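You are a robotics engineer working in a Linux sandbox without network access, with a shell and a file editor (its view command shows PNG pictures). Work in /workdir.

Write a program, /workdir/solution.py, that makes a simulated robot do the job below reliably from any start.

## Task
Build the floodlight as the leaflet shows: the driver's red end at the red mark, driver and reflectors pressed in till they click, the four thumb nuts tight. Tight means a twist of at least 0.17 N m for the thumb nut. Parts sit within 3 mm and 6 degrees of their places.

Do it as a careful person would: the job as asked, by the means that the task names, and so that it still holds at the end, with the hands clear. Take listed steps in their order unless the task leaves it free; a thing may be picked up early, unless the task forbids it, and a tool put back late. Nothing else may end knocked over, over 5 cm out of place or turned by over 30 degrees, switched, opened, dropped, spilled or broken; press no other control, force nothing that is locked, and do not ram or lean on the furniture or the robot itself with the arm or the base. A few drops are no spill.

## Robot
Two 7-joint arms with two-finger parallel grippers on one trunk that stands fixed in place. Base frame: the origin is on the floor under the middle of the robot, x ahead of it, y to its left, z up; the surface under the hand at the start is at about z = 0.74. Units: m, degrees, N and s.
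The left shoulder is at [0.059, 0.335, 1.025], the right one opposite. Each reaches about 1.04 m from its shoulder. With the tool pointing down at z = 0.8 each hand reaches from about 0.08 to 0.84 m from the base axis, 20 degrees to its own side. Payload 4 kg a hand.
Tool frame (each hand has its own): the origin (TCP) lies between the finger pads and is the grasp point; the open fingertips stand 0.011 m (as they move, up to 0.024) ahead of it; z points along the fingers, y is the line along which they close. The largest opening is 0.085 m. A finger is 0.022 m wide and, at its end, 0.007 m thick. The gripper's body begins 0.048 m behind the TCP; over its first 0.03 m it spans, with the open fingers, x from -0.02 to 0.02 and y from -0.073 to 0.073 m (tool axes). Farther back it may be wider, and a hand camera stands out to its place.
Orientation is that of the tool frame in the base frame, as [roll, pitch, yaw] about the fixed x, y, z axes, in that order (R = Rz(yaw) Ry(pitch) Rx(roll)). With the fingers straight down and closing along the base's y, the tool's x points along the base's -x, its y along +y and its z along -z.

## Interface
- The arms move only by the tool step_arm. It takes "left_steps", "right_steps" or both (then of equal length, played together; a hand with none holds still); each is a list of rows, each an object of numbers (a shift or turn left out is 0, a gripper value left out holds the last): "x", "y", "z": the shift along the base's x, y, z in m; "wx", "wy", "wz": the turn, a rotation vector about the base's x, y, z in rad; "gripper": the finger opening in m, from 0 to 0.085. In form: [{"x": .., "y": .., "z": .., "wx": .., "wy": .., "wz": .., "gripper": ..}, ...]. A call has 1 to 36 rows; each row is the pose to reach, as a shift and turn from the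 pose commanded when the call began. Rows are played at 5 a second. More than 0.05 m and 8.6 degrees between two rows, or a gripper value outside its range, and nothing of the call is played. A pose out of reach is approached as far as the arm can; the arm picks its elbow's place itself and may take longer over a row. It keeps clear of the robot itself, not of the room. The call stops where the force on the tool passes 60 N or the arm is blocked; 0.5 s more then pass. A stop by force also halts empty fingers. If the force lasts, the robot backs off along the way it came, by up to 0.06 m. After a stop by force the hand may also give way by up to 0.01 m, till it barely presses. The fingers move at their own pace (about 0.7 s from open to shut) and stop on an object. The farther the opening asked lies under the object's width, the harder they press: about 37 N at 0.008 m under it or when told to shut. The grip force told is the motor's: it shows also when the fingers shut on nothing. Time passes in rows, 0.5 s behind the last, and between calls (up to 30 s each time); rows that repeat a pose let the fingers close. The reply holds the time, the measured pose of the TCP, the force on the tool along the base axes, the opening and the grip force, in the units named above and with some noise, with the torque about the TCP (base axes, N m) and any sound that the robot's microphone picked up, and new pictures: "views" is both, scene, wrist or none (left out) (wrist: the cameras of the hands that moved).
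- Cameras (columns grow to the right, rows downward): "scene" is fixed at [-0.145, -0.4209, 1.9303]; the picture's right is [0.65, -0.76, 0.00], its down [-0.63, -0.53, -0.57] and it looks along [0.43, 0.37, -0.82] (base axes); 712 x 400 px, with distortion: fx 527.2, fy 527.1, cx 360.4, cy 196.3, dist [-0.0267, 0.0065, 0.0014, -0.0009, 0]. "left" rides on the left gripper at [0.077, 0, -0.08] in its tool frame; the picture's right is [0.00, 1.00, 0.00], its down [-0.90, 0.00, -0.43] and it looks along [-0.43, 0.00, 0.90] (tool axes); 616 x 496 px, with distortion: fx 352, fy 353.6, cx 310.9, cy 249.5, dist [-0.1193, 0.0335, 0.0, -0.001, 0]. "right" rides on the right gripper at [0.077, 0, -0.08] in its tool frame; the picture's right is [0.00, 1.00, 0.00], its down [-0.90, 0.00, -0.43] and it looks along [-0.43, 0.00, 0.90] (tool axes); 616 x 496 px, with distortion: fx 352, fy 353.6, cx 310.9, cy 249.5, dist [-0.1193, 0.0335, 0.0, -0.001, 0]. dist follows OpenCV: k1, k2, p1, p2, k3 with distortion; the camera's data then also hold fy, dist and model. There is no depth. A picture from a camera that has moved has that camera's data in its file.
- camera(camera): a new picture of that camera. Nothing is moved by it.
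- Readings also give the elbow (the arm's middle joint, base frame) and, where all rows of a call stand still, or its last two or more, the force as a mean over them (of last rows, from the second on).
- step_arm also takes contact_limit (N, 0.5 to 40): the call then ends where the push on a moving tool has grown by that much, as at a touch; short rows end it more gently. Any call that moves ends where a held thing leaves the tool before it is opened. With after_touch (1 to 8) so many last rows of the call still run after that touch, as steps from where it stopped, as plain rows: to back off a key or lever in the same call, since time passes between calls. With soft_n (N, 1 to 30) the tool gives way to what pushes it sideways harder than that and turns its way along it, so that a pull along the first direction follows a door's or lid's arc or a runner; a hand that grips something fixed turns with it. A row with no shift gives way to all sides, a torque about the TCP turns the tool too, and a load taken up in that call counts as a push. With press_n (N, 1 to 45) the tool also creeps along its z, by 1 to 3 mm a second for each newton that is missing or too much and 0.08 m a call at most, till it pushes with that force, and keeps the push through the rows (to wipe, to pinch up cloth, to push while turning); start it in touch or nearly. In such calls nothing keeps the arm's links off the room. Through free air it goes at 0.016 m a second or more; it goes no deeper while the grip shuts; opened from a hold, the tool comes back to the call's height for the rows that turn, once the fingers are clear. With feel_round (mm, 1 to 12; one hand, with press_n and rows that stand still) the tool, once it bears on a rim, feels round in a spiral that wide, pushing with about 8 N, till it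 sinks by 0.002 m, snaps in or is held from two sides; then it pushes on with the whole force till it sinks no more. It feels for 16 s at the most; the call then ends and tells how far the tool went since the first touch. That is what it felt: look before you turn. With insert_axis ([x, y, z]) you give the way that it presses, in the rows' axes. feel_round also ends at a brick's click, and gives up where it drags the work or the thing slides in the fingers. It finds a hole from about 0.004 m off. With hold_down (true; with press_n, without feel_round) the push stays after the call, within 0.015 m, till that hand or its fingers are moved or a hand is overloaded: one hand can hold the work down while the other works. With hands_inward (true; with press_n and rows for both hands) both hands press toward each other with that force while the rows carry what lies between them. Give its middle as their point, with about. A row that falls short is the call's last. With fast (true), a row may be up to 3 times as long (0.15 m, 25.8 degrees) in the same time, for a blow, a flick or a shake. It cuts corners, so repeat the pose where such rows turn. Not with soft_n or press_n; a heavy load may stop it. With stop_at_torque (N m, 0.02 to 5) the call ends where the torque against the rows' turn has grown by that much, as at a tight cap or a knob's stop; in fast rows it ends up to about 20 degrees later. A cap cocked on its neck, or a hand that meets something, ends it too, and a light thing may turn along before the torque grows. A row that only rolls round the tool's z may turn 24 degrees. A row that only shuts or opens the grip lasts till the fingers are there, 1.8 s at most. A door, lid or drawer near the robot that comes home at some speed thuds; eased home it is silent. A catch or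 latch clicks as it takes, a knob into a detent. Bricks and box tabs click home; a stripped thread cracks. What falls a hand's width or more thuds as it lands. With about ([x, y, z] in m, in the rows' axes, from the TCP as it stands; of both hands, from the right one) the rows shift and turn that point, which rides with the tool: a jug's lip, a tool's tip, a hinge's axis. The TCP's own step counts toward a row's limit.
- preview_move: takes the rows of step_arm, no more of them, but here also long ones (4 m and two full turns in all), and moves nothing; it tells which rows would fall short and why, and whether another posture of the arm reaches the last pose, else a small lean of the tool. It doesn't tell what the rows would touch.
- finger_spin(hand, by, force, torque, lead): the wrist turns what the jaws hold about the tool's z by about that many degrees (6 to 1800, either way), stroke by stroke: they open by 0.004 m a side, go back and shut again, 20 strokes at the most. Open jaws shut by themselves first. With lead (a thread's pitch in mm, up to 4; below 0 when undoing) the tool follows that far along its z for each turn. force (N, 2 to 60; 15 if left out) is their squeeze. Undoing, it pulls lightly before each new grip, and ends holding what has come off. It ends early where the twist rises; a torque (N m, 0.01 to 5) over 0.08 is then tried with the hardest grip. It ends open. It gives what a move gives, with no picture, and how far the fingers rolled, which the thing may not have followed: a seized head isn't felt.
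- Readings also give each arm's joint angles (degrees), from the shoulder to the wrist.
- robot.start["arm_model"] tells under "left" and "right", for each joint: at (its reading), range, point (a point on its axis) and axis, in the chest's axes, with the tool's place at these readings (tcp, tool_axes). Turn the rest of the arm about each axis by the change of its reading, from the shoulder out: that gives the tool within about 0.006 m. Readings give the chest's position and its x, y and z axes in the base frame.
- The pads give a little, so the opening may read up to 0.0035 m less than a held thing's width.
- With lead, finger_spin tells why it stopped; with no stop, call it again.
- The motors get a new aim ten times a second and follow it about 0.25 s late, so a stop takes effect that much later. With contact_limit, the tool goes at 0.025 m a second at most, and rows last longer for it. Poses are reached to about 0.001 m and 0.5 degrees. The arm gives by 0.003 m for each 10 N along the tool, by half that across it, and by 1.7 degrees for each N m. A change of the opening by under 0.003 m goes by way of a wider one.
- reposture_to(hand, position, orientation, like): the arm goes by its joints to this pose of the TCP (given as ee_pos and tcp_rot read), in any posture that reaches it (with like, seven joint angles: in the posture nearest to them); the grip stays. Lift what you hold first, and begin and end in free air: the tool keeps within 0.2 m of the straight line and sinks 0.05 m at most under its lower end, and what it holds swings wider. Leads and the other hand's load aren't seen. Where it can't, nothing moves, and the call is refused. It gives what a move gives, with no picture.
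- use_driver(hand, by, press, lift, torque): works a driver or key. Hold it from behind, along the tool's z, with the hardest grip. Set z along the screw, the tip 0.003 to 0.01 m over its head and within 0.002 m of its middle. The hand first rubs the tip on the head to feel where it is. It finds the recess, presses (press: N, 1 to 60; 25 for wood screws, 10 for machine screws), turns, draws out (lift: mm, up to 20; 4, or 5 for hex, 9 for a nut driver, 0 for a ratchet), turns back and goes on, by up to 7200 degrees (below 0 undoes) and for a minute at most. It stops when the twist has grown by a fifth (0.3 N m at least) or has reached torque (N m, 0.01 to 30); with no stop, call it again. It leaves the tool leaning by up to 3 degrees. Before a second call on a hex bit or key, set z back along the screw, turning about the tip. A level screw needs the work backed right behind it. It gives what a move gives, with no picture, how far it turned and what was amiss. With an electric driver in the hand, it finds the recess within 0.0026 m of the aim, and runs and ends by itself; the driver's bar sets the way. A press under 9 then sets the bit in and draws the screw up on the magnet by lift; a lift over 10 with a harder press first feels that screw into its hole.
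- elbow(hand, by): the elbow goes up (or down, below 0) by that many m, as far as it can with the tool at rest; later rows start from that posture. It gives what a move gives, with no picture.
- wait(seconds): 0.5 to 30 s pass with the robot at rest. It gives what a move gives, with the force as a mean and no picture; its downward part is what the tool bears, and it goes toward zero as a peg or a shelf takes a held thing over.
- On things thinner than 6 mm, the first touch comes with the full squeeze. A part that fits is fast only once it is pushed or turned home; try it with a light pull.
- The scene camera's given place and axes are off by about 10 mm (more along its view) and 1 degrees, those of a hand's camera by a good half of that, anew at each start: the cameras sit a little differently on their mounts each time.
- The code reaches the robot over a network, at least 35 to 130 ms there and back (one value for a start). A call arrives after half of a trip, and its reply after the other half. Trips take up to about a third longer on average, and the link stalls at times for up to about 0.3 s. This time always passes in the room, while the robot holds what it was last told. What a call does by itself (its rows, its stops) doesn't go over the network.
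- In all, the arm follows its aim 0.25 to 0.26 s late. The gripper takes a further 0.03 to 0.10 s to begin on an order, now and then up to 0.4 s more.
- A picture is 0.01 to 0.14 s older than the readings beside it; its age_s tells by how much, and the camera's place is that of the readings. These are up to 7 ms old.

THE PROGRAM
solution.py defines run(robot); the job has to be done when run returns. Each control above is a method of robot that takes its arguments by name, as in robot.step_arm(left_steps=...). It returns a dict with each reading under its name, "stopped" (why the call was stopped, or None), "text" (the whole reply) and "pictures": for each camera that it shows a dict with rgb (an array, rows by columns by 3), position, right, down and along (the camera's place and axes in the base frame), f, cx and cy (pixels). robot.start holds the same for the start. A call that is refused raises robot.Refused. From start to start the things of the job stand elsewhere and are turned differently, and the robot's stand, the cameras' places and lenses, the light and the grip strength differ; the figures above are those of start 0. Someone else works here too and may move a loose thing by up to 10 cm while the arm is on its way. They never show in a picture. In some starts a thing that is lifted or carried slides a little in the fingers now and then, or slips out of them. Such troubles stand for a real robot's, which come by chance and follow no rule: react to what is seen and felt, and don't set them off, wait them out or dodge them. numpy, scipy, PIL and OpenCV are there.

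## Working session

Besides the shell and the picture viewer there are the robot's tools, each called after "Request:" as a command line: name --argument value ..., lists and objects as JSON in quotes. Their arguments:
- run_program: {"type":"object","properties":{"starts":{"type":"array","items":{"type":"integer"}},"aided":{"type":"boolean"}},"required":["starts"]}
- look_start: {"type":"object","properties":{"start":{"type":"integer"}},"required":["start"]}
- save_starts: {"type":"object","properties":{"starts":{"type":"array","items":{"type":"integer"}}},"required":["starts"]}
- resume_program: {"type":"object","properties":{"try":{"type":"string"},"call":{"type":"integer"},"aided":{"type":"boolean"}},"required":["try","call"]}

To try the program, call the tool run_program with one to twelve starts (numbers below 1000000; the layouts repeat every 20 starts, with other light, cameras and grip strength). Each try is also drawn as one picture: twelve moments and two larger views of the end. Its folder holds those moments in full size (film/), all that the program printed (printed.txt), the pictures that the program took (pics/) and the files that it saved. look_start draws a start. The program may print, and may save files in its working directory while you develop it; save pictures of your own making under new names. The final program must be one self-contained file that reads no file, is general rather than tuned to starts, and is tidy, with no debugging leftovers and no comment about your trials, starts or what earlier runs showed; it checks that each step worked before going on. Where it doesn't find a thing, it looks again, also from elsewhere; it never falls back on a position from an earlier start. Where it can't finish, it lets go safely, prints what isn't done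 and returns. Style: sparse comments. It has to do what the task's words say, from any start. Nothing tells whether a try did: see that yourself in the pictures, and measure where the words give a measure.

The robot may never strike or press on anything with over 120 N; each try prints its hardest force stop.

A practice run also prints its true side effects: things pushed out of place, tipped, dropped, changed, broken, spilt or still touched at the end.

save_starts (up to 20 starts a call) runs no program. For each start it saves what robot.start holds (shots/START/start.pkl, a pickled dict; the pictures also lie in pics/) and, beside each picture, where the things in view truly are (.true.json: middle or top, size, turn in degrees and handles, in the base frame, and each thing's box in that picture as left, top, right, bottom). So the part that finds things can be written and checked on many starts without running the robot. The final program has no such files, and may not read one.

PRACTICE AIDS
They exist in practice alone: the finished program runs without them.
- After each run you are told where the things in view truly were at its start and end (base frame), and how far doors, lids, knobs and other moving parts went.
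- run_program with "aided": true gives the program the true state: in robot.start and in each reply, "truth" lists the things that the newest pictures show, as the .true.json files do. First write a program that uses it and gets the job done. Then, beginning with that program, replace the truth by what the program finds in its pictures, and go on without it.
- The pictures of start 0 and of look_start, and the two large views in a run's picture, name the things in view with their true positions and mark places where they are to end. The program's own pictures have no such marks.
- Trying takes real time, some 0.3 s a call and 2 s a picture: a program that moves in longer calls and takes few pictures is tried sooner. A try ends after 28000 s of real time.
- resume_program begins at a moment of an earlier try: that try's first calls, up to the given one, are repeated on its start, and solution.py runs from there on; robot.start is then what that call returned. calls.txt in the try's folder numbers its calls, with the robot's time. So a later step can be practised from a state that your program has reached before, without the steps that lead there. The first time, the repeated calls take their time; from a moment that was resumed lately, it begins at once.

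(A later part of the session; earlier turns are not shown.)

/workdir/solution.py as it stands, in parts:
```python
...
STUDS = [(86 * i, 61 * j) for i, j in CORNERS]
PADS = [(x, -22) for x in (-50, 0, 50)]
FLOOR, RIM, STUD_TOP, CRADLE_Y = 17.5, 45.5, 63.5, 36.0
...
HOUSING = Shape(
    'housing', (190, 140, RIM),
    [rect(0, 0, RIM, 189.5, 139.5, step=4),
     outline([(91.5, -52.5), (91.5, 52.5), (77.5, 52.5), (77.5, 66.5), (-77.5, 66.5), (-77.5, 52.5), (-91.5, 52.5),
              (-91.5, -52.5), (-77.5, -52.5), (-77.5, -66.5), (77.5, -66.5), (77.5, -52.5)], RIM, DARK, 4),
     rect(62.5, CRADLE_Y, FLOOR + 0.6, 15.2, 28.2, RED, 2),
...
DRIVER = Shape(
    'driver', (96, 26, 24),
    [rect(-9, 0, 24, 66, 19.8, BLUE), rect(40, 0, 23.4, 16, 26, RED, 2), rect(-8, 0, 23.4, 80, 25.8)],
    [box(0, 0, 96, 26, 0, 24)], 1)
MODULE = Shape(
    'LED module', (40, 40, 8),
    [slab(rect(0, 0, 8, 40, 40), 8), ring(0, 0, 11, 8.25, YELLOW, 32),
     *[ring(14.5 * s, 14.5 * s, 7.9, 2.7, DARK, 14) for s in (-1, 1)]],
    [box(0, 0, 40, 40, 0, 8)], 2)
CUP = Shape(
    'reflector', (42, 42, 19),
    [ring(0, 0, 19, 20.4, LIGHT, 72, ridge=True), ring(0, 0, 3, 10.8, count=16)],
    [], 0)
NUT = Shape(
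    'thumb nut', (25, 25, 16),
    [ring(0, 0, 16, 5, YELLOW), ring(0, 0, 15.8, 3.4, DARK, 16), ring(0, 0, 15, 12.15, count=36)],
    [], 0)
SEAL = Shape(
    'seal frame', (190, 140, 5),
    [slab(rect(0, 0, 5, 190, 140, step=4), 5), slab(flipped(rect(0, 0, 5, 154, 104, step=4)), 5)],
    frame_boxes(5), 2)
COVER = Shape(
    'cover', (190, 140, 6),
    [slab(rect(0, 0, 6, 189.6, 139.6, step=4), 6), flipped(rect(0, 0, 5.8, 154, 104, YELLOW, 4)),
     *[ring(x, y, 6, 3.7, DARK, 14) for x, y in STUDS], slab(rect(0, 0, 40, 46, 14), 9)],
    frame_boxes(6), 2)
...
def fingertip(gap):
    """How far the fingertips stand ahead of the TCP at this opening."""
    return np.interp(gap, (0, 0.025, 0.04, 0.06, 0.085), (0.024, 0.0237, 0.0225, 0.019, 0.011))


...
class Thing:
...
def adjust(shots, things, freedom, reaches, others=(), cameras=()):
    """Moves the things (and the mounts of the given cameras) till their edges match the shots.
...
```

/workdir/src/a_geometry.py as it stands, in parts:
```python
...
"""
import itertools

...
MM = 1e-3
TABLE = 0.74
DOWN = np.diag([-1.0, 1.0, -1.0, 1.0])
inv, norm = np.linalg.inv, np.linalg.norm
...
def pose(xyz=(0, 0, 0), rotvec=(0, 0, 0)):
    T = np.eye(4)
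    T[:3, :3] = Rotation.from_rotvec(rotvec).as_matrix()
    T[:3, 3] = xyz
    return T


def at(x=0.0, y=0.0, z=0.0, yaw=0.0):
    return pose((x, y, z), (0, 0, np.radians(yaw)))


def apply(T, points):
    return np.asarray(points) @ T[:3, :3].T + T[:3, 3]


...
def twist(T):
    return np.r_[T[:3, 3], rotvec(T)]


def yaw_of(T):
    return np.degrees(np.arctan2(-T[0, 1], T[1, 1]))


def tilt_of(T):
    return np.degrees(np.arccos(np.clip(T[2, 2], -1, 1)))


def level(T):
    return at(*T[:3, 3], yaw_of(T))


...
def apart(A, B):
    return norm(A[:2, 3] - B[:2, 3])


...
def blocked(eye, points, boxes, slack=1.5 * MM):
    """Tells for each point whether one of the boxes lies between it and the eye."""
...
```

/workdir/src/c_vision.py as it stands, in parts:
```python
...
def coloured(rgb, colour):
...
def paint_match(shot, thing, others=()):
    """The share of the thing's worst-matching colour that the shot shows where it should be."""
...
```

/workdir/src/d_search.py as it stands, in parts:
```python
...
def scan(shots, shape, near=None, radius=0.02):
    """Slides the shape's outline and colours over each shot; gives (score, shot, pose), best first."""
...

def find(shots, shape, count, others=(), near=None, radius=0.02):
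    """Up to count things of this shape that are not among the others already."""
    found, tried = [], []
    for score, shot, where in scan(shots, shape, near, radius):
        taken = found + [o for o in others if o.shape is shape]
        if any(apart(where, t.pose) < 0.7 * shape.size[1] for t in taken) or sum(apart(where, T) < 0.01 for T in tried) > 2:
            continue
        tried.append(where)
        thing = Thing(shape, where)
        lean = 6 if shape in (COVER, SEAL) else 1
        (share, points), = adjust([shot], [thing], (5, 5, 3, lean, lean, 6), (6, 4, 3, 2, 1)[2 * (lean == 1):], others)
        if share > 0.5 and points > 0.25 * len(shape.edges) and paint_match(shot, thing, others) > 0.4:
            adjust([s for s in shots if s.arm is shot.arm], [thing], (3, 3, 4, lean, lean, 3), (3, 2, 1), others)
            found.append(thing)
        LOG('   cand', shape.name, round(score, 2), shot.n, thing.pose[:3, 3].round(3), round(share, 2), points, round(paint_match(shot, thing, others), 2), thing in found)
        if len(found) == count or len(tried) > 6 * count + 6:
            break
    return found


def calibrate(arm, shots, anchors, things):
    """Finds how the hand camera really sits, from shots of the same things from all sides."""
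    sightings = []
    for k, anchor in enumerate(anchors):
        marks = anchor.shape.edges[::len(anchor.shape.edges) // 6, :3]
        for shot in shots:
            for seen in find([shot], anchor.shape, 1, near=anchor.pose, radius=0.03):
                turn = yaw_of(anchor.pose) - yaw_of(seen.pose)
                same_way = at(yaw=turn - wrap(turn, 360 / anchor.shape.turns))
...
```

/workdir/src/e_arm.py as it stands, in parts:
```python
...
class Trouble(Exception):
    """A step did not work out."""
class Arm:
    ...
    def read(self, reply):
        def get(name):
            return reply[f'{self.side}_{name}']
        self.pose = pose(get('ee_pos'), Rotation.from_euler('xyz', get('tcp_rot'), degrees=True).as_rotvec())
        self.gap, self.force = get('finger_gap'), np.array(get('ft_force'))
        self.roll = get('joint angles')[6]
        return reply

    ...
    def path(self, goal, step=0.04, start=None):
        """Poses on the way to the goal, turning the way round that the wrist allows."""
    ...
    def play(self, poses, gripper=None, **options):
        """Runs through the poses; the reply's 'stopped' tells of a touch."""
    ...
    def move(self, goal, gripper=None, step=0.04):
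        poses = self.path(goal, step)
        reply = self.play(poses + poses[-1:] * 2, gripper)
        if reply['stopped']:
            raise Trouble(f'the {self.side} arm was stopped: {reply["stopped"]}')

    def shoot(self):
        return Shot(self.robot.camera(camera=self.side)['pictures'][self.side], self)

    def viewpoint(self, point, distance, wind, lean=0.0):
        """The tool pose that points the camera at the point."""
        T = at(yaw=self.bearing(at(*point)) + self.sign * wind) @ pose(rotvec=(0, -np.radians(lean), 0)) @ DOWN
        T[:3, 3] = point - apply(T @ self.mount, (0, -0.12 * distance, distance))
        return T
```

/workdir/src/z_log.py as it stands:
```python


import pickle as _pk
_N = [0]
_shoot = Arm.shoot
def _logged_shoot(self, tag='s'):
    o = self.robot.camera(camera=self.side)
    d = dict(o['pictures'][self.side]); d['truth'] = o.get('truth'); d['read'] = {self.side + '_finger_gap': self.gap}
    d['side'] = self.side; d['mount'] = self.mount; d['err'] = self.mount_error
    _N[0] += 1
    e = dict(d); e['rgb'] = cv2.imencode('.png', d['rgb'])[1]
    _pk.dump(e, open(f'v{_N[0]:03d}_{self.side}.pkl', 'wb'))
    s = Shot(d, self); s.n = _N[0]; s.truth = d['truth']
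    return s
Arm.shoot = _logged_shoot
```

View /workdir/tmp/a.png

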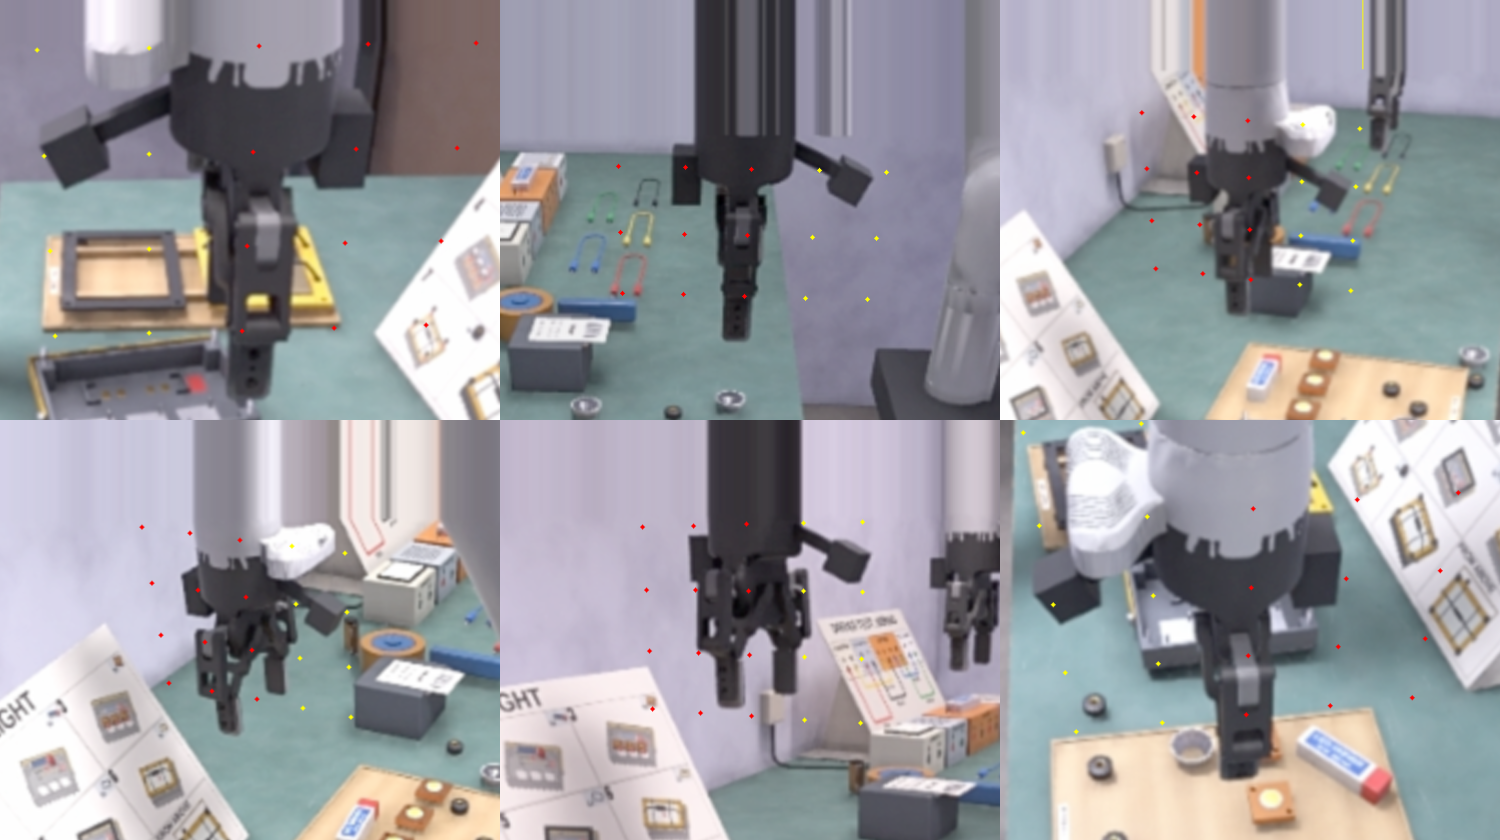

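```bash
cd /workdir; python3 - <<'E'
s=open('src/d_search.py').read()
a=s.index('def find('); b=s.index('def calibrate(')
s=s[:a]+'''def best_fit(shots, thing, guesses, freedom, reaches, others=()):
    """Fits the thing from each guess and keeps the pose that matches most edge points."""
    results = []
    for guess in guesses:
        thing.pose = guess
        results.append((*adjust(shots, [thing], freedom, reaches, others)[0], thing.pose))
    share, points, thing.pose = max(results, key=lambda r: r[0] * r[1])
    return share, points


def leanings(where, degrees, count=6):
    return [where] + [where @ pose(rotvec=np.radians(degrees) * np.array([np.cos(a), np.sin(a), 0]))
                      for a in np.arange(count) * 2 * np.pi / count]


def find(shots, shape, count, others=(), near=None, radius=0.02):
    """Up to count things of this shape that are not among the others already."""
    found, tried = [], []
    for score, shot, where in scan(shots, shape, near, radius):
        taken = found + [o for o in others if o.shape is shape]
        if any(apart(where, t.pose) < 0.7 * shape.size[1] for t in taken) or sum(apart(where, T) < 0.01 for T in tried) > 2:
            continue
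        tried.append(where)
        thing = Thing(shape, where)
        share, points = best_fit([shot], thing, [where], (8, 8, 8, 1, 1, 6), (3, 3, 2, 2, 1, 1), others)
        if shape in (COVER, SEAL) and share < 0.8:
            share, points = best_fit([shot], thing, leanings(thing.pose, 8), (8, 8, 8, 4, 4, 6), (4, 3, 3, 2, 2, 1, 1), others)
        painted = paint_match(shot, thing, others) > 0.4 or min(share, score) > 0.78
        if share > 0.5 and points > min(0.25 * len(shape.edges), 150) and painted:
            adjust([s for s in shots if s.arm is shot.arm], [thing], (3, 3, 6, 1, 1, 3), (2, 2, 1), others)
            found.append(thing)
        LOG('   cand', shape.name, round(score, 2), shot.n, thing.pose[:3, 3] * 1000, round(share, 2), points, round(paint_match(shot, thing, others), 2), thing in found)
        if len(found) == count or len(tried) > 6 * count + 6:
            break
    return found


'''+s[b:]
open('src/d_search.py','w').write(s)
s=open('src/e_arm.py').read()
s=s.replace('''    def shoot(self):''','''    def settle(self, goal, within=0.2 * MM):
        """Works off the joints' friction till the tool stands at the goal."""
        for _ in range(7):
            miss = twist(inv(goal) @ self.pose)
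            if norm(miss[:2]) < within and abs(miss[2]) < 2 * within and norm(miss[3:]) < 13 * within:
                return
            self.move(goal, step=0.01)

    def feel(self, goal, limit, step=1 * MM):
        """Goes toward the goal till the push has grown by the limit; tells whether it touched."""
        poses = self.path(goal, step)
        return bool(self.play(poses + poses[-1:], contact_limit=limit)['stopped'])

    def press(self, force, rows=6, **options):
        return self.play([self.pose] * rows, press_n=force, **options)

    def grip(self, gap):
        self.play([self.pose] * 3, gap)

    def shoot(self):''')
open('src/e_arm.py','w').write(s)
E
cat > src/f_bench.py <<'E'
# ---------------------------------------------------------------- the bench

def hand_points(gap):
    """Points on the outside of the hand, in the tool frame."""
    g, tip = gap / MM / 2, fingertip(gap) / MM
    half = [(x, y, z) for x in (-11, 0, 11) for y, z in ((g, tip), (g + 7, tip), (g + 14, tip - 16), (g + 20, tip - 38))]
    half += [(20, 70, tip - 62), (-20, 70, tip - 62), (102, 15, -85), (80, 15, -72), (-60, 20, -80), (80, 45, -140)]
    return np.array([(x, s * y, z) for x, y, z in half for s in (-1, 1)]) * MM


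def hull_points(shape):
    return np.array([(x, y, 0) for x in (-0.5, 0, 0.5) for y in (-0.5, 0, 0.5)]) * shape.size


class Ground:
    """A map of the bench: the boards' rims, and what stands there besides the job's things."""

    CORNER, CELL, SIZE = np.array([0.1, -0.9]), 0.004, (225, 450)

    def __init__(self, shots, things):
        seen, green, wood = np.zeros((3, *self.SIZE))
        for shot in shots:
            plan, valid = shot.plan(self.CORNER, self.CELL, self.SIZE, TABLE + 0.004)
            seen += valid
            green += valid & coloured(plan, 'green')
            wood += valid & coloured(plan, 'wood')
        self.cells = np.dstack([*(np.indices(self.SIZE) * self.CELL + self.CORNER[:, None, None]), np.full(self.SIZE, TABLE)])
        known = np.any([distance_to(t, self.cells) < 0.025 for t in things], 0)
        bare = ndimage.binary_opening(green + wood > 0, iterations=2)
        front = np.flatnonzero((bare & (green > 0)).sum(1) > 40)[0]
        strange = ~bare & ~known & (seen > 0)
        strange[:front + 12] = False
        strange = ndimage.binary_opening(strange, np.ones((11, 11)))
        boards = ndimage.binary_opening(ndimage.binary_fill_holes(wood > green), iterations=2)
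        rims = boards & ~ndimage.binary_erosion(boards)
        spread = ndimage.distance_transform_edt
        self.to_strange = (spread(~strange) - spread(strange)) * self.CELL
        self.to_rim = spread(~rims) * self.CELL
        self.flat = (spread(ndimage.binary_closing(bare | known, iterations=2)) * self.CELL > 0.06) & (self.to_rim > 0.025)

    def clearance(self, points):
        cells = tuple(np.clip(((points[:, :2] - self.CORNER) / self.CELL).round().astype(int), 0, np.array(self.SIZE) - 1).T)
        height = points[:, 2] - TABLE
        # Strange things count as 85 mm high at their edge and as rising inward like the leaflet.
        tall = np.maximum(self.to_strange[cells] - 0.012 + 0.45 * np.maximum(0, height - 0.085), height - 0.28)
        return min(tall.min(), np.maximum(self.to_rim[cells] - 0.003, 3 * (height - 0.010)).min())


def distance_to(thing, points):
    local, size = apply(inv(thing.pose), points), thing.shape.size
    if thing.shape.name == HOUSING.name:  # with its bracket and studs
        local, size = local - (0, 0.014, 0), np.array([0.206, 0.168, max(size[2], STUD_TOP * MM)])
    if thing.shape.turns:
        aside = np.max(abs(local[..., :2]) - size[:2] / 2, -1)
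    else:
        aside = norm(local[..., :2], axis=-1) - size[0] / 2
    return np.maximum(aside, local[..., 2] - size[2])


def joined(whole, part, seat):
    """The whole's shape with the part built in at its seat."""
    edges = part.edges.copy()
    edges[:, :3], edges[:, 3:6] = apply(seat, edges[:, :3]), edges[:, 3:6] @ seat[:3, :3].T
    shape = copy.copy(whole)
    covered = blocked(np.array([0, 0, 10.0]), apply(inv(seat), whole.edges[:, :3]), part.boxes + np.outer((-1, 1), (MM, MM, 0)))
    shape.edges = np.vstack([whole.edges[~covered], edges])
    shape.boxes = np.vstack([whole.boxes, part.boxes + seat[:3, 3]])
    shape.size = np.r_[whole.size[:2], max(whole.size[2], seat[2, 3] + part.size[2])]
    if part is COVER:
        shape.paint = [(colour, apply(seat, points)) for colour, points in part.paint]
    return shape


E
sed -i 's/^import itertools$/import copy\nimport itertools/' src/a_geometry.py
cat > src/g_job.py <<'E'
# ---------------------------------------------------------------- the job

class Step:
    """One picture of the leaflet: the part, its seats in the housing and how it is held.

    width: what the fingers close on. tips: the fingertips' height over the part's underside.
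    spare: the room beside each open finger. entry: how far over its seat the part meets its guides.
    """

    def __init__(self, shape, seats, width, tips, spare, entry, holds=((0, 0, 0),), ways=(0, 180)):
        self.shape, self.ways = shape, ways
        self.width, self.entry, self.opening = width * MM, entry * MM, (width + 2 * spare) * MM
        self.seats = [at(*np.array(seat) * MM) for seat in seats]
        self.holds = [at(x * MM, y * MM, tips * MM + fingertip(self.width), yaw) @ DOWN for x, y, yaw in holds]


STEPS = [
    Step(DRIVER, [(0, CRADLE_Y, FLOOR + 0.3)], 26, 7, 6, 11, ((0, 0, 0), (0, 0, 180)), ways=(0,)),
    Step(MODULE, [(x, y, FLOOR + 0.3) for x, y in PADS], 40, 1.5, 6, 11),
    Step(CUP, [(x, y, FLOOR + 8.3) for x, y in PADS], 42, 8, 6, 4),
    Step(SEAL, [(0, 0, RIM)], 18, -2, 5, 18, ((0, 61, 0), (0, 61, 180))),
    Step(COVER, [(0, 0, RIM + 5)], 14, 22, 8, 13),
    Step(NUT, [(x, y, RIM + 11) for x, y in STUDS], 25, 5, 6, 7, ways=range(0, 360, 30))]
CRUISE = TABLE + 0.078  # the lowest point of the hand and its load while they travel


def raised(T, height):
    return at(z=height) @ T


class Builder:
    def __init__(self, robot):
        self.robot = robot
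        self.left, self.right = self.arms = [Arm(robot, 'left'), Arm(robot, 'right')]
        self.housing = self.ground = self.held = self.in_hand = None
        self.loose, self.built = [], []

    # ---- looking

    def things(self):
        return [self.housing, *self.loose]

    def use(self, arm):
        """Gets the other arm out of the way."""
        other = self.left if arm is self.right else self.right
        if apart(other.pose, other.rest) > 0.02:
            self.travel(other, other.rest)

    def overview(self, arm, shift=0.0):
        self.use(arm)
        far, near = (0.52, 0.2) if arm is self.left else (-0.4, -0.08)
        shots = []
        for x, y in ((0.38, far), (0.57, far), (0.57, near), (0.38, near)):
            self.travel(arm, at(x, y + shift, TABLE + 0.33, 500 * abs(shift) * arm.sign) @ DOWN)
            shots.append(arm.shoot())
        return shots

    def survey(self):
        for arm in self.arms:
            arm.move(raised(arm.pose, max(0, TABLE + 0.32 - arm.pose[2, 3])))
        shots = {arm: self.overview(arm) for arm in (self.right, self.left)}
        self.housing, = find(shots[self.left], HOUSING, 1)
        modules = find(shots[self.right], MODULE, 3)
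        everything = shots[self.left] + shots[self.right]
        self.take_stock(everything)
        self.ground = Ground(everything, self.things())
        for arm, anchors in ((self.left, [self.housing]), (self.right, modules)):
            self.use(arm)
            middle = np.r_[np.mean([t.pose[:2, 3] for t in anchors], 0), TABLE + 0.025]
            for wind, lean, distance in ((0, 15, 0.22), (90, -20, 0.22), (180, 0, 0.2), (270, 12, 0.22), (130, 0, 0.17)):
                views = [arm.viewpoint(middle, distance + d, wind + w, lean * k)
                         for k in (1, 0) for d in (0, 0.04) for w in (0, 30, -30)]
                for view in views:
                    if arm.margin(view) > 0.015 and self.clearance(view, arm.gap) > 0.015:
                        self.travel(arm, view)
                        shots[arm].append(arm.shoot())
                        break
            calibrate(arm, shots[arm], anchors, anchors)
        self.take_stock(everything)
        self.ground = Ground(everything, self.things())

    def take_stock(self, shots):
        self.loose = []
        for step in STEPS:
            count = len(step.seats) - sum(t.shape is step.shape for t in self.built)
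            if count:
                self.loose += find(shots, step.shape, count, self.things() + self.built)

    def track_housing(self, shots):
        """Updates where the housing stands from close shots; tells whether it matched."""
        before = self.housing.pose
        share, points = adjust(shots, [self.housing], (2, 2, 0.15, 0.03, 0.03, 1), (2, 1.5, 1, 0.7), self.things())[0]
        LOG('  housing', round(share, 2), points, twist(inv(before) @ self.housing.pose) * 1000)
        if share < 0.4 or points < 60:
            self.housing.pose = before
            return False
        for thing in self.built:
            thing.pose = self.housing.pose @ thing.seat
        return True

    def track_held(self, shot):
        """Updates how the held part sits in the fingers."""
        thing, before = self.held, self.in_hand
        guess = shot.tool @ self.in_hand
        share, points = best_fit([shot], thing, [guess], (4, 1, 3, 1.5, 6, 1.5), (2, 1.5, 1, 0.7, 0.5))
        if share < 0.55:
            guesses = [shot.tool @ pose((x, 0, z), (0, a, 0)) @ self.in_hand
                       for x in (0, -0.005, 0.005) for z in (0, 0.005) for a in (0, -0.2, 0.2)]
            share, points = best_fit([shot], thing, guesses, (4, 1, 4, 2, 8, 2), (3, 2, 1.5, 1, 0.7, 0.5))
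        self.in_hand = inv(shot.tool) @ thing.pose
        LOG('  held', shot.n, round(share, 2), points, twist(inv(before) @ self.in_hand) * 1000)
        if share < 0.4:
            raise Trouble(f'the {thing.shape.name} is not seen in the fingers')

    # ---- moving

    def clearance(self, tool, gap, ignore=()):
        points = apply(tool, hand_points(gap))
        if self.held:
            points = np.vstack([points, apply(tool @ self.in_hand, hull_points(self.held.shape))])
        nearest = [distance_to(t, points).min() for t in self.things() if t is not self.held and t not in ignore]
        return min(nearest + [self.ground.clearance(points)])

    def aloft(self, tool):
        """The tool pose lifted, if need be, till the hand and its load clear the work."""
        points = [(0, 0, 0.024)] + (list(apply(self.in_hand, hull_points(self.held.shape))) if self.held else [])
        top = max(CRUISE, TABLE + self.housing.shape.size[2] + 0.012)
        return raised(tool, max(0, top - apply(tool, points)[:, 2].min()))

    def travel(self, arm, goal, gripper=None):
        """Rises clear, then goes to the goal by the way with enough room."""
        if self.ground is None:
            return arm.move(goal, gripper)
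        start = self.aloft(arm.pose)
        inward = [np.eye(4), at(-0.08), at(-0.15, 0, 0.04), at(-0.1, 0, 0.12)]
        routes = [[start, self.aloft(goal)]]
        for shift in inward[1:]:
            ends = [shift @ T if arm.margin(shift @ T) > 0.03 else T for T in routes[0]]
            routes.append([start, *ends, routes[0][1]])
        best = None
        for route in routes:
            poses = arm.path(route[0], 0.015) if start[2, 3] > arm.pose[2, 3] + MM else []
            for a, b in zip(route, route[1:]):
                poses += arm.path(b, 0.03, a)
            room = min(min(self.clearance(T, arm.gap, self.things()), arm.margin(T) + 0.01) for T in poses if T[2, 3] >= min(start[2, 3], route[-1][2, 3]) - MM)
            if best is None or room > best[0] + 0.003:
                best = room, poses
            if room > 0.015:
                break
        poses = best[1] + arm.path(goal, 0.015, best[1][-1])
        if arm.play(poses + poses[-1:], gripper)['stopped']:
            raise Trouble(f'the {arm.side} arm was stopped on its way')

    def strain(self, arm, tool, gap, ignore):
        """How awkward a working pose is; infinite if out of reach."""
        margin = min(arm.margin(tool), arm.margin(raised(tool, 0.08)))
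        if margin < 0.006:
            return np.inf
        room = self.clearance(tool, gap, ignore)
        return (max(0, 1 - margin / 0.05) * 2 + max(0, abs(arm.wind(tool) - 150) - 120) / 30
                + abs(arm.wind(tool) - 120) / 400 + 3 * max(0, 1 - room / 0.012) ** 2)

    def pick_options(self, arm, step, thing):
        turns = np.arange(0, 360, 360 / (thing.shape.turns or 24))
        return [(self.strain(arm, thing.pose @ at(yaw=turn) @ hold, step.opening, [thing]), turn, k)
                for turn in turns for k, hold in enumerate(step.holds)]

    def place_option(self, arm, step, seat, hold):
        return min((self.strain(arm, self.housing.pose @ seat @ at(yaw=way) @ hold, step.opening, [self.housing]), way)
                   for way in step.ways)

    def choose(self, step, seat, things, arms):
        """The easiest (cost, arm, thing, turn, hold) that takes one of the things to the seat."""
        options = []
        for arm in arms:
            placing = [self.place_option(arm, step, seat, hold)[0] for hold in step.holds]
            options += [(cost + placing[k], arm, thing, turn, step.holds[k])
                        for thing in things for cost, turn, k in self.pick_options(arm, step, thing)]
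        return min(options, key=lambda option: option[0])

    # ---- picking

    def pick(self, arm, step, seat, thing):
        self.use(arm)
        _, _, _, turn, hold = self.choose(step, seat, [thing], [arm])
        over = self.aloft(level(thing.pose) @ at(yaw=turn) @ hold)
        if step.shape in (SEAL, COVER):
            over = raised(over, 0.03)
        views = [raised(over, 0.02) @ at(x, y) for x, y in ((-0.06, 0), (0, 0.06), (0, -0.06), (0.04, 0))]
        shots = []
        for view in [v for v in views if arm.margin(v) > 0.01 and self.clearance(v, 0.085) > 0.01][:1] + [over]:
            self.travel(arm, view, step.opening)
            shots.append(arm.shoot())
        others = [t for t in self.things() + self.built if t is not thing]
        seen = find(shots[-1:], thing.shape, 1, others, thing.pose)
        if not seen:
            raise Trouble(f'the {thing.shape.name} is no longer where it was')
        share, points = best_fit(shots, thing, [thing.pose] + leanings(seen[0].pose, 12), (4, 4, 4, 8, 8, 4), (2, 1.5, 1, 1, 0.7), others)
        LOG('  seen', round(share, 2), points, thing.pose[:3, 3] * 1000, round(yaw_of(thing.pose), 1), 'tilt', round(tilt_of(thing.pose), 1), TRUE(shots[-1], thing))
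        if tilt_of(thing.pose) < 0.06 / thing.shape.radius:
            thing.pose = level(thing.pose)
        cost, _, _, turn, hold = self.choose(step, seat, [thing], [arm])
        thing.pose = thing.pose @ at(yaw=turn)
        grasp = thing.pose @ hold
        LOG('  grasp cost', round(cost, 2), 'wind', round(arm.wind(grasp)), 'room', round(self.clearance(grasp, step.opening, [thing]), 3))
        before = grasp @ at(z=-(thing.shape.size[2] + fingertip(step.opening) - hold[2, 3] + 0.006))
        self.travel(arm, before)
        arm.settle(before, 0.5 * MM)
        if arm.feel(grasp, 6, 3 * MM):
            raise Trouble(f'the fingers met something over the {thing.shape.name}')
        arm.settle(grasp, 0.3 * MM)
        arm.grip(step.width - 0.009)
        LOG('  gap', arm.gap, arm.force)
        if not -0.005 < arm.gap - step.width < 0.003:
            raise Trouble(f'the fingers did not close on the {thing.shape.name}')
        self.held, self.in_hand = thing, inv(hold)
        arm.move(raised(arm.pose, 0.02), step=0.005)

    # ---- fitting

    def line_up(self, arm, step, seat):
        """Brings the held part just over its seat; gives the tool pose that seats it."""
        seat = seat @ at(yaw=self.place_option(arm, step, seat, inv(self.in_hand))[1])
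        self.travel(arm, self.aloft(raised(self.housing.pose @ seat @ inv(self.in_hand), 0.05)))
        for height in (step.entry + 0.012, step.entry + 0.003, step.entry + 0.003):
            shot = arm.shoot()
            self.track_held(shot)
            if not self.track_housing([shot]) and height > step.entry + 0.01:
                raise Trouble('the housing is no longer where it was')
            goal = self.housing.pose @ seat @ inv(self.in_hand)
            LOG('  off', twist(inv(self.housing.pose @ seat) @ self.held.pose) * 1000)
            arm.settle(raised(goal, height))
        return goal

    def seat_part(self, arm, step, goal):
        def say(tag, reply=None):
            LOG('  ' + tag, twist(inv(goal) @ arm.pose) * 1000, arm.force, arm.gap, EXTRA(reply))
        say('over')
        say('feel %s' % arm.feel(raised(goal, -0.001), 4))
        say('press', arm.press(6))
        if step.shape in (DRIVER, CUP):
            for force in (10, 15, 20, 25, 30):
                reply = arm.press(force)
                say('press %d' % force, reply)
                if 'click' in reply['text']:
                    break
        if step.shape is NUT:
            for _ in range(3):
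                say('spin', arm.read(self.robot.finger_spin(hand=arm.side, by=720, torque=0.22, lead=1)))
                self.track_held(arm.shoot())
        self.track_held(arm.shoot())

    def let_go(self, arm, step):
        arm.press(1, 4)
        arm.grip(step.width + 0.009)
        self.held = None
        arm.move(self.aloft(raised(arm.pose, 0.06)), step=0.012)

    def check_seat(self, arm, step, seat, thing):
        shots = [arm.shoot()]
        thing.pose = self.housing.pose @ seat
        self.track_housing(shots)
        share, points = best_fit(shots, thing, [self.housing.pose @ seat], (2, 2, 2, 2, 2, 2), (2, 1.5, 1, 0.7), self.things())
        LOG('  seated', round(share, 2), points, twist(inv(self.housing.pose @ seat) @ thing.pose) * 1000, TRUE(shots[-1], thing))
        thing.seat = level(inv(self.housing.pose) @ thing.pose)
        self.loose.remove(thing)
        self.built.append(thing)
        self.housing.shape = joined(self.housing.shape, thing.shape, thing.seat)

    def fit(self, step, seat):
        if step.shape is CUP:
            module = min((t for t in self.built if t.shape is MODULE), key=lambda t: apart(t.seat, seat))
            seat = at(*module.seat[:2, 3], seat[2, 3])
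        cost, arm, thing, _, _ = self.choose(step, seat, [t for t in self.loose if t.shape is step.shape], self.arms)
        LOG(step.shape.name, arm.side, round(cost, 2), CALLS(self))
        self.pick(arm, step, seat, thing)
        goal = self.line_up(arm, step, seat)
        self.seat_part(arm, step, goal)
        self.let_go(arm, step)
        self.check_seat(arm, step, seat, thing)

    def build(self):
        self.survey()
        for step in STEPS:
            for seat in step.seats:
                if not any(t.shape is step.shape and apart(t.seat, seat) < 0.01 for t in self.built):
                    self.fit(step, seat)


def run(robot):
    Builder(robot).build()
E
cat >> src/z_log.py <<'E'
np.set_printoptions(suppress=True, linewidth=170, precision=1)
def LOG(*a): print(*a)
def EXTRA(reply):
    if not reply: return ''
    return [l for l in reply['text'].split('\n') if not l.startswith(('t:', 'left_', 'right_', 'chest')) and 'joints allow' not in l]
_NAMES = {'housing': 'floodlight housing', 'LED module': 'led module', 'seal frame': 'seal frame', 'cover': 'glazed cover', 'driver': 'led driver', 'reflector': 'reflector cup', 'thumb nut': 'thumb nut'}
def TRUE(shot, thing):
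    T = [t for t in shot.truth or [] if t['name'] == _NAMES[thing.shape.name]]
    if not T: return ''
    t = min(T, key=lambda t: norm(t['centre'][:2] - thing.pose[:2, 3]))
    return 'true', t['centre'], t['yaw'], t['tilt'], t['foot_top_z']
class _Counted:
    def __init__(s, r): s._r = r; s.start = r.start; s.Refused = r.Refused; s.n = 0; s.f = open('calls_full.txt', 'w')
    def __getattr__(s, k):
        def call(**kw):
            o = getattr(s._r, k)(**kw); s.n += 1
            if k != 'camera':
                h = kw.get('hand') or ('left' if 'left_steps' in kw else 'right')
                print(s.n, o['t'], k, h, {a: (len(b) if a.endswith('steps') else b) for a, b in kw.items()}, *[o[h + '_' + x] for x in ('ee_pos', 'tcp_rot', 'ft_force', 'moment', 'finger_gap', 'gripper_force', 'joint angles')], o['stopped'], EXTRA(o), file=s.f, flush=True)
                if (o['stopped'] and 'contact_limit' not in kw) or 'reach' in o['text'] or 'sound' in o['text']: print('  !!', s.n, o['stopped'], EXTRA(o))
            return o
        return call
_STATE = None
def CALLS(b):
    import base64, zlib
    names = {id(v): k for k, v in globals().items() if isinstance(v, Shape)}
    st = dict(arms=[(a.mount, a.mount_error) for a in b.arms], H=b.housing.pose, loose=[(names[id(t.shape)], t.pose) for t in b.loose], built=[(names[id(t.shape)], t.seat) for t in b.built],
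              ground={k: v.astype(np.float16) if v.dtype != bool else v for k, v in b.ground.__dict__.items()})
    open(f'state{b.robot.n}.txt', 'w').write(base64.b64encode(zlib.compress(_pk.dumps(st))).decode())
    return f'call {b.robot.n}'
def _restore(b):
    import base64, zlib
    st = _pk.loads(zlib.decompress(base64.b64decode(_STATE)))
    for a, (m, e) in zip(b.arms, st['arms']): a.mount, a.mount_error = m, e
    b.housing = Thing(HOUSING, st['H']); b.loose = [Thing(globals()[n], p) for n, p in st['loose']]
    for n, seat in st['built']:
        t = Thing(globals()[n], st['H'] @ seat); t.seat = seat; b.built.append(t); b.housing.shape = joined(b.housing.shape, t.shape, seat)
    b.ground = Ground.__new__(Ground); b.ground.__dict__ = {k: v.astype(float) if v.dtype != bool else v for k, v in st['ground'].items()}
_run = run
def run(robot):
    if _STATE: Builder.survey = _restore
    _run(_Counted(robot))
E
cat > build.sh <<'E'
#!/bin/bash
# build.sh [statefile [extra.py]]: dev build with logging; "final": clean build
cd /workdir
if [ "$1" = final ]; then cat src/[a-y]_*.py | grep -v -E '^\s*LOG\(' > solution.py
else cat src/[a-z]_*.py > solution.py
  if [ -n "$1" ]; then echo "_STATE = '$(cat $1)'" >> solution.py; fi
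  if [ -n "$2" ]; then cat $2 >> solution.py; fi
fi
python3 -m py_compile solution.py
E
chmod +x build.sh; ./build.sh
```

```text
(no output)
```

Request:
run_program --starts '[0]' --aided true

```text
start 0: the program crashed; ended at 555 s after 367 calls; force stops 0; side effects: none; picture: runs/006_start0/film.png
truly, at the start (base frame, m): floodlight housing middle [0.363, 0.185, 0.772], turned 4.0 degrees; led module middle [0.445, -0.021, 0.759], turned -90.0 degrees; led module middle [0.444, -0.093, 0.759], turned -90.0 degrees; led module middle [0.444, -0.165, 0.759], turned -90.0 degrees; seal frame middle [0.342, 0.429, 0.76], turned -75.0 degrees; glazed cover middle [0.501, 0.471, 0.778], turned -75.0 degrees; led driver middle [0.373, -0.113, 0.758], turned -99.0 degrees; reflector cup middle [0.369, -0.021, 0.755], turned 90.0 degrees; reflector cup middle [0.366, -0.286, 0.749], turned 167.0 degrees; reflector cup middle [0.621, -0.139, 0.749], turned 123.0 degrees; thumb nut middle [0.333, 0.057, 0.748], turned -43.0 degrees; thumb nut middle [0.32, -0.018, 0.754], turned -164.0 degrees; thumb nut middle [0.259, -0.061, 0.754], turned 18.0 degrees; thumb nut middle [0.253, -0.171, 0.754], turned 68.0 degrees; address label middle [0.545, -0.395, 0.815], turned -90.0 degrees; label feeder middle [0.571, -0.395, 0.777], turned -90.0 degrees
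truly, at the end (base frame, m): floodlight housing middle [0.363, 0.186, 0.772], turned 4.0 degrees; led module middle [0.415, 0.153, 0.763], turned 4.0 degrees; led module middle [0.315, 0.145, 0.763], turned 4.0 degrees; led module middle [0.365, 0.15, 0.763], turned 4.0 degrees; seal frame middle [0.342, 0.429, 0.76], turned -75.0 degrees; glazed cover middle [0.501, 0.471, 0.778], turned -75.0 degrees; led driver middle [0.361, 0.207, 0.77], turned 4.0 degrees; reflector cup middle [0.345, -0.088, 0.755], turned 88.0 degrees; reflector cup middle [0.365, 0.15, 0.776], turned -83.0 degrees; reflector cup middle [0.315, 0.145, 0.776], turned -130.0 degrees; thumb nut middle [0.333, 0.057, 0.748], turned -43.0 degrees; thumb nut middle [0.32, -0.018, 0.754], turned -164.0 degrees; thumb nut middle [0.259, -0.061, 0.754], turned 18.0 degrees; thumb nut middle [0.253, -0.171, 0.754], turned 68.0 degrees; floodlight parts board middle [0.404, -0.093, 0.747], turned -90.0 degrees; floodlight cover board middle [0.416, 0.449, 0.749], turned -75.0 degrees
-285.6  740.9] 1.0 72 0.75 True
  seen 1.0 144 [ 366.8 -285.8  740.5] -0.0 tilt 0.3 ('true', [0.366, -0.286, 0.749], 167.0, 0, [0.74, 0.759])
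  grasp cost 0.18 wind 114 room 0.057
  gap 0.0416 [-1.  -0.7  0.3]
  held 56 0.55 36 [  2.2  -0.3  -0.9  10.8 -36.9   0. ]
  housing 0.88 570 [ 0.2  0.2 -0.2  0.  -0.   0.1]
  off [  1.9  -0.3  48.7  14.7 -42.2  -1.4]
  held 57 0.77 49 [ -2.3  -0.3   1.3 -34.6  72.8  -0.1]
  housing 0.81 389 [-0.2  0.   0.1  0.1  0.  -0.2]
  off [ -1.9  -0.8  17.4 -39.2  69.9  -1.2]
  held 58 0.7 45 [ -0.2   0.1   0.2 -11.1  12.8  -0. ]
  housing 0.8 311 [-0.2 -0.1  0.1  0.1  0.2 -0.6]
  off [ 0.1  0.1  7.3 -7.  11.6 -0.9]
  over [-0.4  0.1 -7.2  1.7  5.8  0.6] [0.2 0.4 0.4] 0.0416 
  feel False [ 0.4  0.4 -0.4 -0.1  2.3  0.5] [ 0.7 -1.2  3.4] 0.0416 
  press [ 0.3  0.5 -0.3  1.7  0.5  0.4] [ 0.1 -0.2  6.2] 0.0416 []
  press 10 [ 0.4  0.7  0.   3.4 -1.2  0.3] [-0.9 -2.   9.3] 0.0416 []
  press 15 [ 0.2  1.2  1.  -0.1 -2.9  0.3] [-1.3 -3.9 15. ] 0.042 []
  press 20 [ 0.1  1.3  1.3 -3.6 -4.7  0.2] [-1.6 -6.7 20.7] 0.042 []
  press 25 [-0.3  1.3  6.6 -5.2 -6.5  1.9] [-1.2 -6.2 20.4] 0.0418 []
  press 30 [-0.7  1.3  8.1 -1.9 -8.1 -1.7] [-3.  -8.6 28.8] 0.0418 []
  held 59 0.79 52 [  2.2   0.    4.8 -12.2   2.5   0. ]
  housing 0.87 593 [ 0.2 -0.1 -0.2  0.1  0.2  0.5]
  seated 0.9 65 [-0.6  0.5  0.7 -5.8  2.   0. ] ('true', [0.365, 0.15, 0.776], -83.0, 0, [0.766, 0.785])
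reflector right 0.25 call 352
   cand reflector 1.09 62 [369.5 -21.1 746.9] 1.0 72 0.71 True
  seen 1.0 144 [369.4 -21.1 746.9] -0.0 tilt 0.3 ('true', [0.369, -0.021, 0.755], 90.0, 0, [0.746, 0.765])
  grasp cost 0.25 wind 90 room 0.012
  gap 0.0337 [-1.5 -0.5 -0.4]
Traceback (most recent call last):
  File "solution.py", line 1046, in run
    _run(_Counted(robot))
    ~~~~^^^^^^^^^^^^^^^^^
  File "solution.py", line 989, in run
    Builder(robot).build()
    ~~~~~~~~~~~~~~~~~~~~^^
  File "solution.py", line 985, in build
    self.fit(step, seat)
    ~~~~~~~~^^^^^^^^^^^^
  File "solution.py", line 974, in fit
    self.pick(arm, step, seat, thing)
    ~~~~~~~~~^^^^^^^^^^^^^^^^^^^^^^^^
  File "solution.py", line 913, in pick
    raise Trouble(f'the fingers did not close on the {thing.shape.name}')
<run_path>.Trouble: the fingers did not close on the reflector
```

```bash
cd /workdir && ls -la . src runs && wc -l src/*
```

```text
.:
total 96
drwxr-xr-x  9 agent agent  4096 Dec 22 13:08 .
drwxr-xr-x 22 root  root   4096 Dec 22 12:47 ..
drwxr-xr-x  2 agent agent  4096 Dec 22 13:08 __pycache__
-rwxr-xr-x  1 agent agent   382 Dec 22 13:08 build.sh
drwxr-xr-x  2 agent agent  4096 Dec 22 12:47 pics
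drwxr-xr-x 12 agent agent  4096 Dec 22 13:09 runs
drwxr-xr-x 22 agent agent  4096 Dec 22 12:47 shots
-rw-r--r--  1 agent agent 51234 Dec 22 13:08 solution.py
drwxr-xr-x  2 agent agent  4096 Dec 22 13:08 src
drwxr-xr-x  3 agent agent  4096 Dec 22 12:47 start0
drwxr-xr-x  2 agent agent  4096 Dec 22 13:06 tmp

runs:
total 48
drwxr-xr-x 12 agent agent 4096 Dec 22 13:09 .
drwxr-xr-x  9 agent agent 4096 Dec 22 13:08 ..
drwxr-xr-x  4 agent agent 4096 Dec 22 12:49 002_start0
drwxr-xr-x  4 agent agent 4096 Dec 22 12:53 003_start0
drwxr-xr-x  4 agent agent 4096 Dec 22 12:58 004_start0
drwxr-xr-x  4 agent agent 4096 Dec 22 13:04 005_start1
drwxr-xr-x  4 agent agent 4096 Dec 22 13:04 005_start16
drwxr-xr-x  4 agent agent 4096 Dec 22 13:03 005_start5
drwxr-xr-x  4 agent agent 4096 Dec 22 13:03 005_start7
drwxr-xr-x  4 agent agent 4096 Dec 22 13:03 005_start8
drwxr-xr-x  4 agent agent 4096 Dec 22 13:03 005_start9
drwxr-xr-x  4 agent agent 4096 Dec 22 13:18 006_start0

src:
total 72
drwxr-xr-x 2 agent agent  4096 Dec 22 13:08 .
drwxr-xr-x 9 agent agent  4096 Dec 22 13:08 ..
-rw-r--r-- 1 agent agent  1946 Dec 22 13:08 a_geometry.py
-rw-r--r-- 1 agent agent  5426 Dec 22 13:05 b_shapes.py
-rw-r--r-- 1 agent agent  9900 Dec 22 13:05 c_vision.py
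-rw-r--r-- 1 agent agent  6698 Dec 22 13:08 d_search.py
-rw-r--r-- 1 agent agent  5495 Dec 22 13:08 e_arm.py
-rw-r--r-- 1 agent agent  3819 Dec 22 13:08 f_bench.py
-rw-r--r-- 1 agent agent 14584 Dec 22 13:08 g_job.py
-rw-r--r-- 1 agent agent  3366 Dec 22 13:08 z_log.py
   78 src/a_geometry.py
  122 src/b_shapes.py
  194 src/c_vision.py
  116 src/d_search.py
  115 src/e_arm.py
   73 src/f_bench.py
  291 src/g_job.py
   57 src/z_log.py
 1046 total
```

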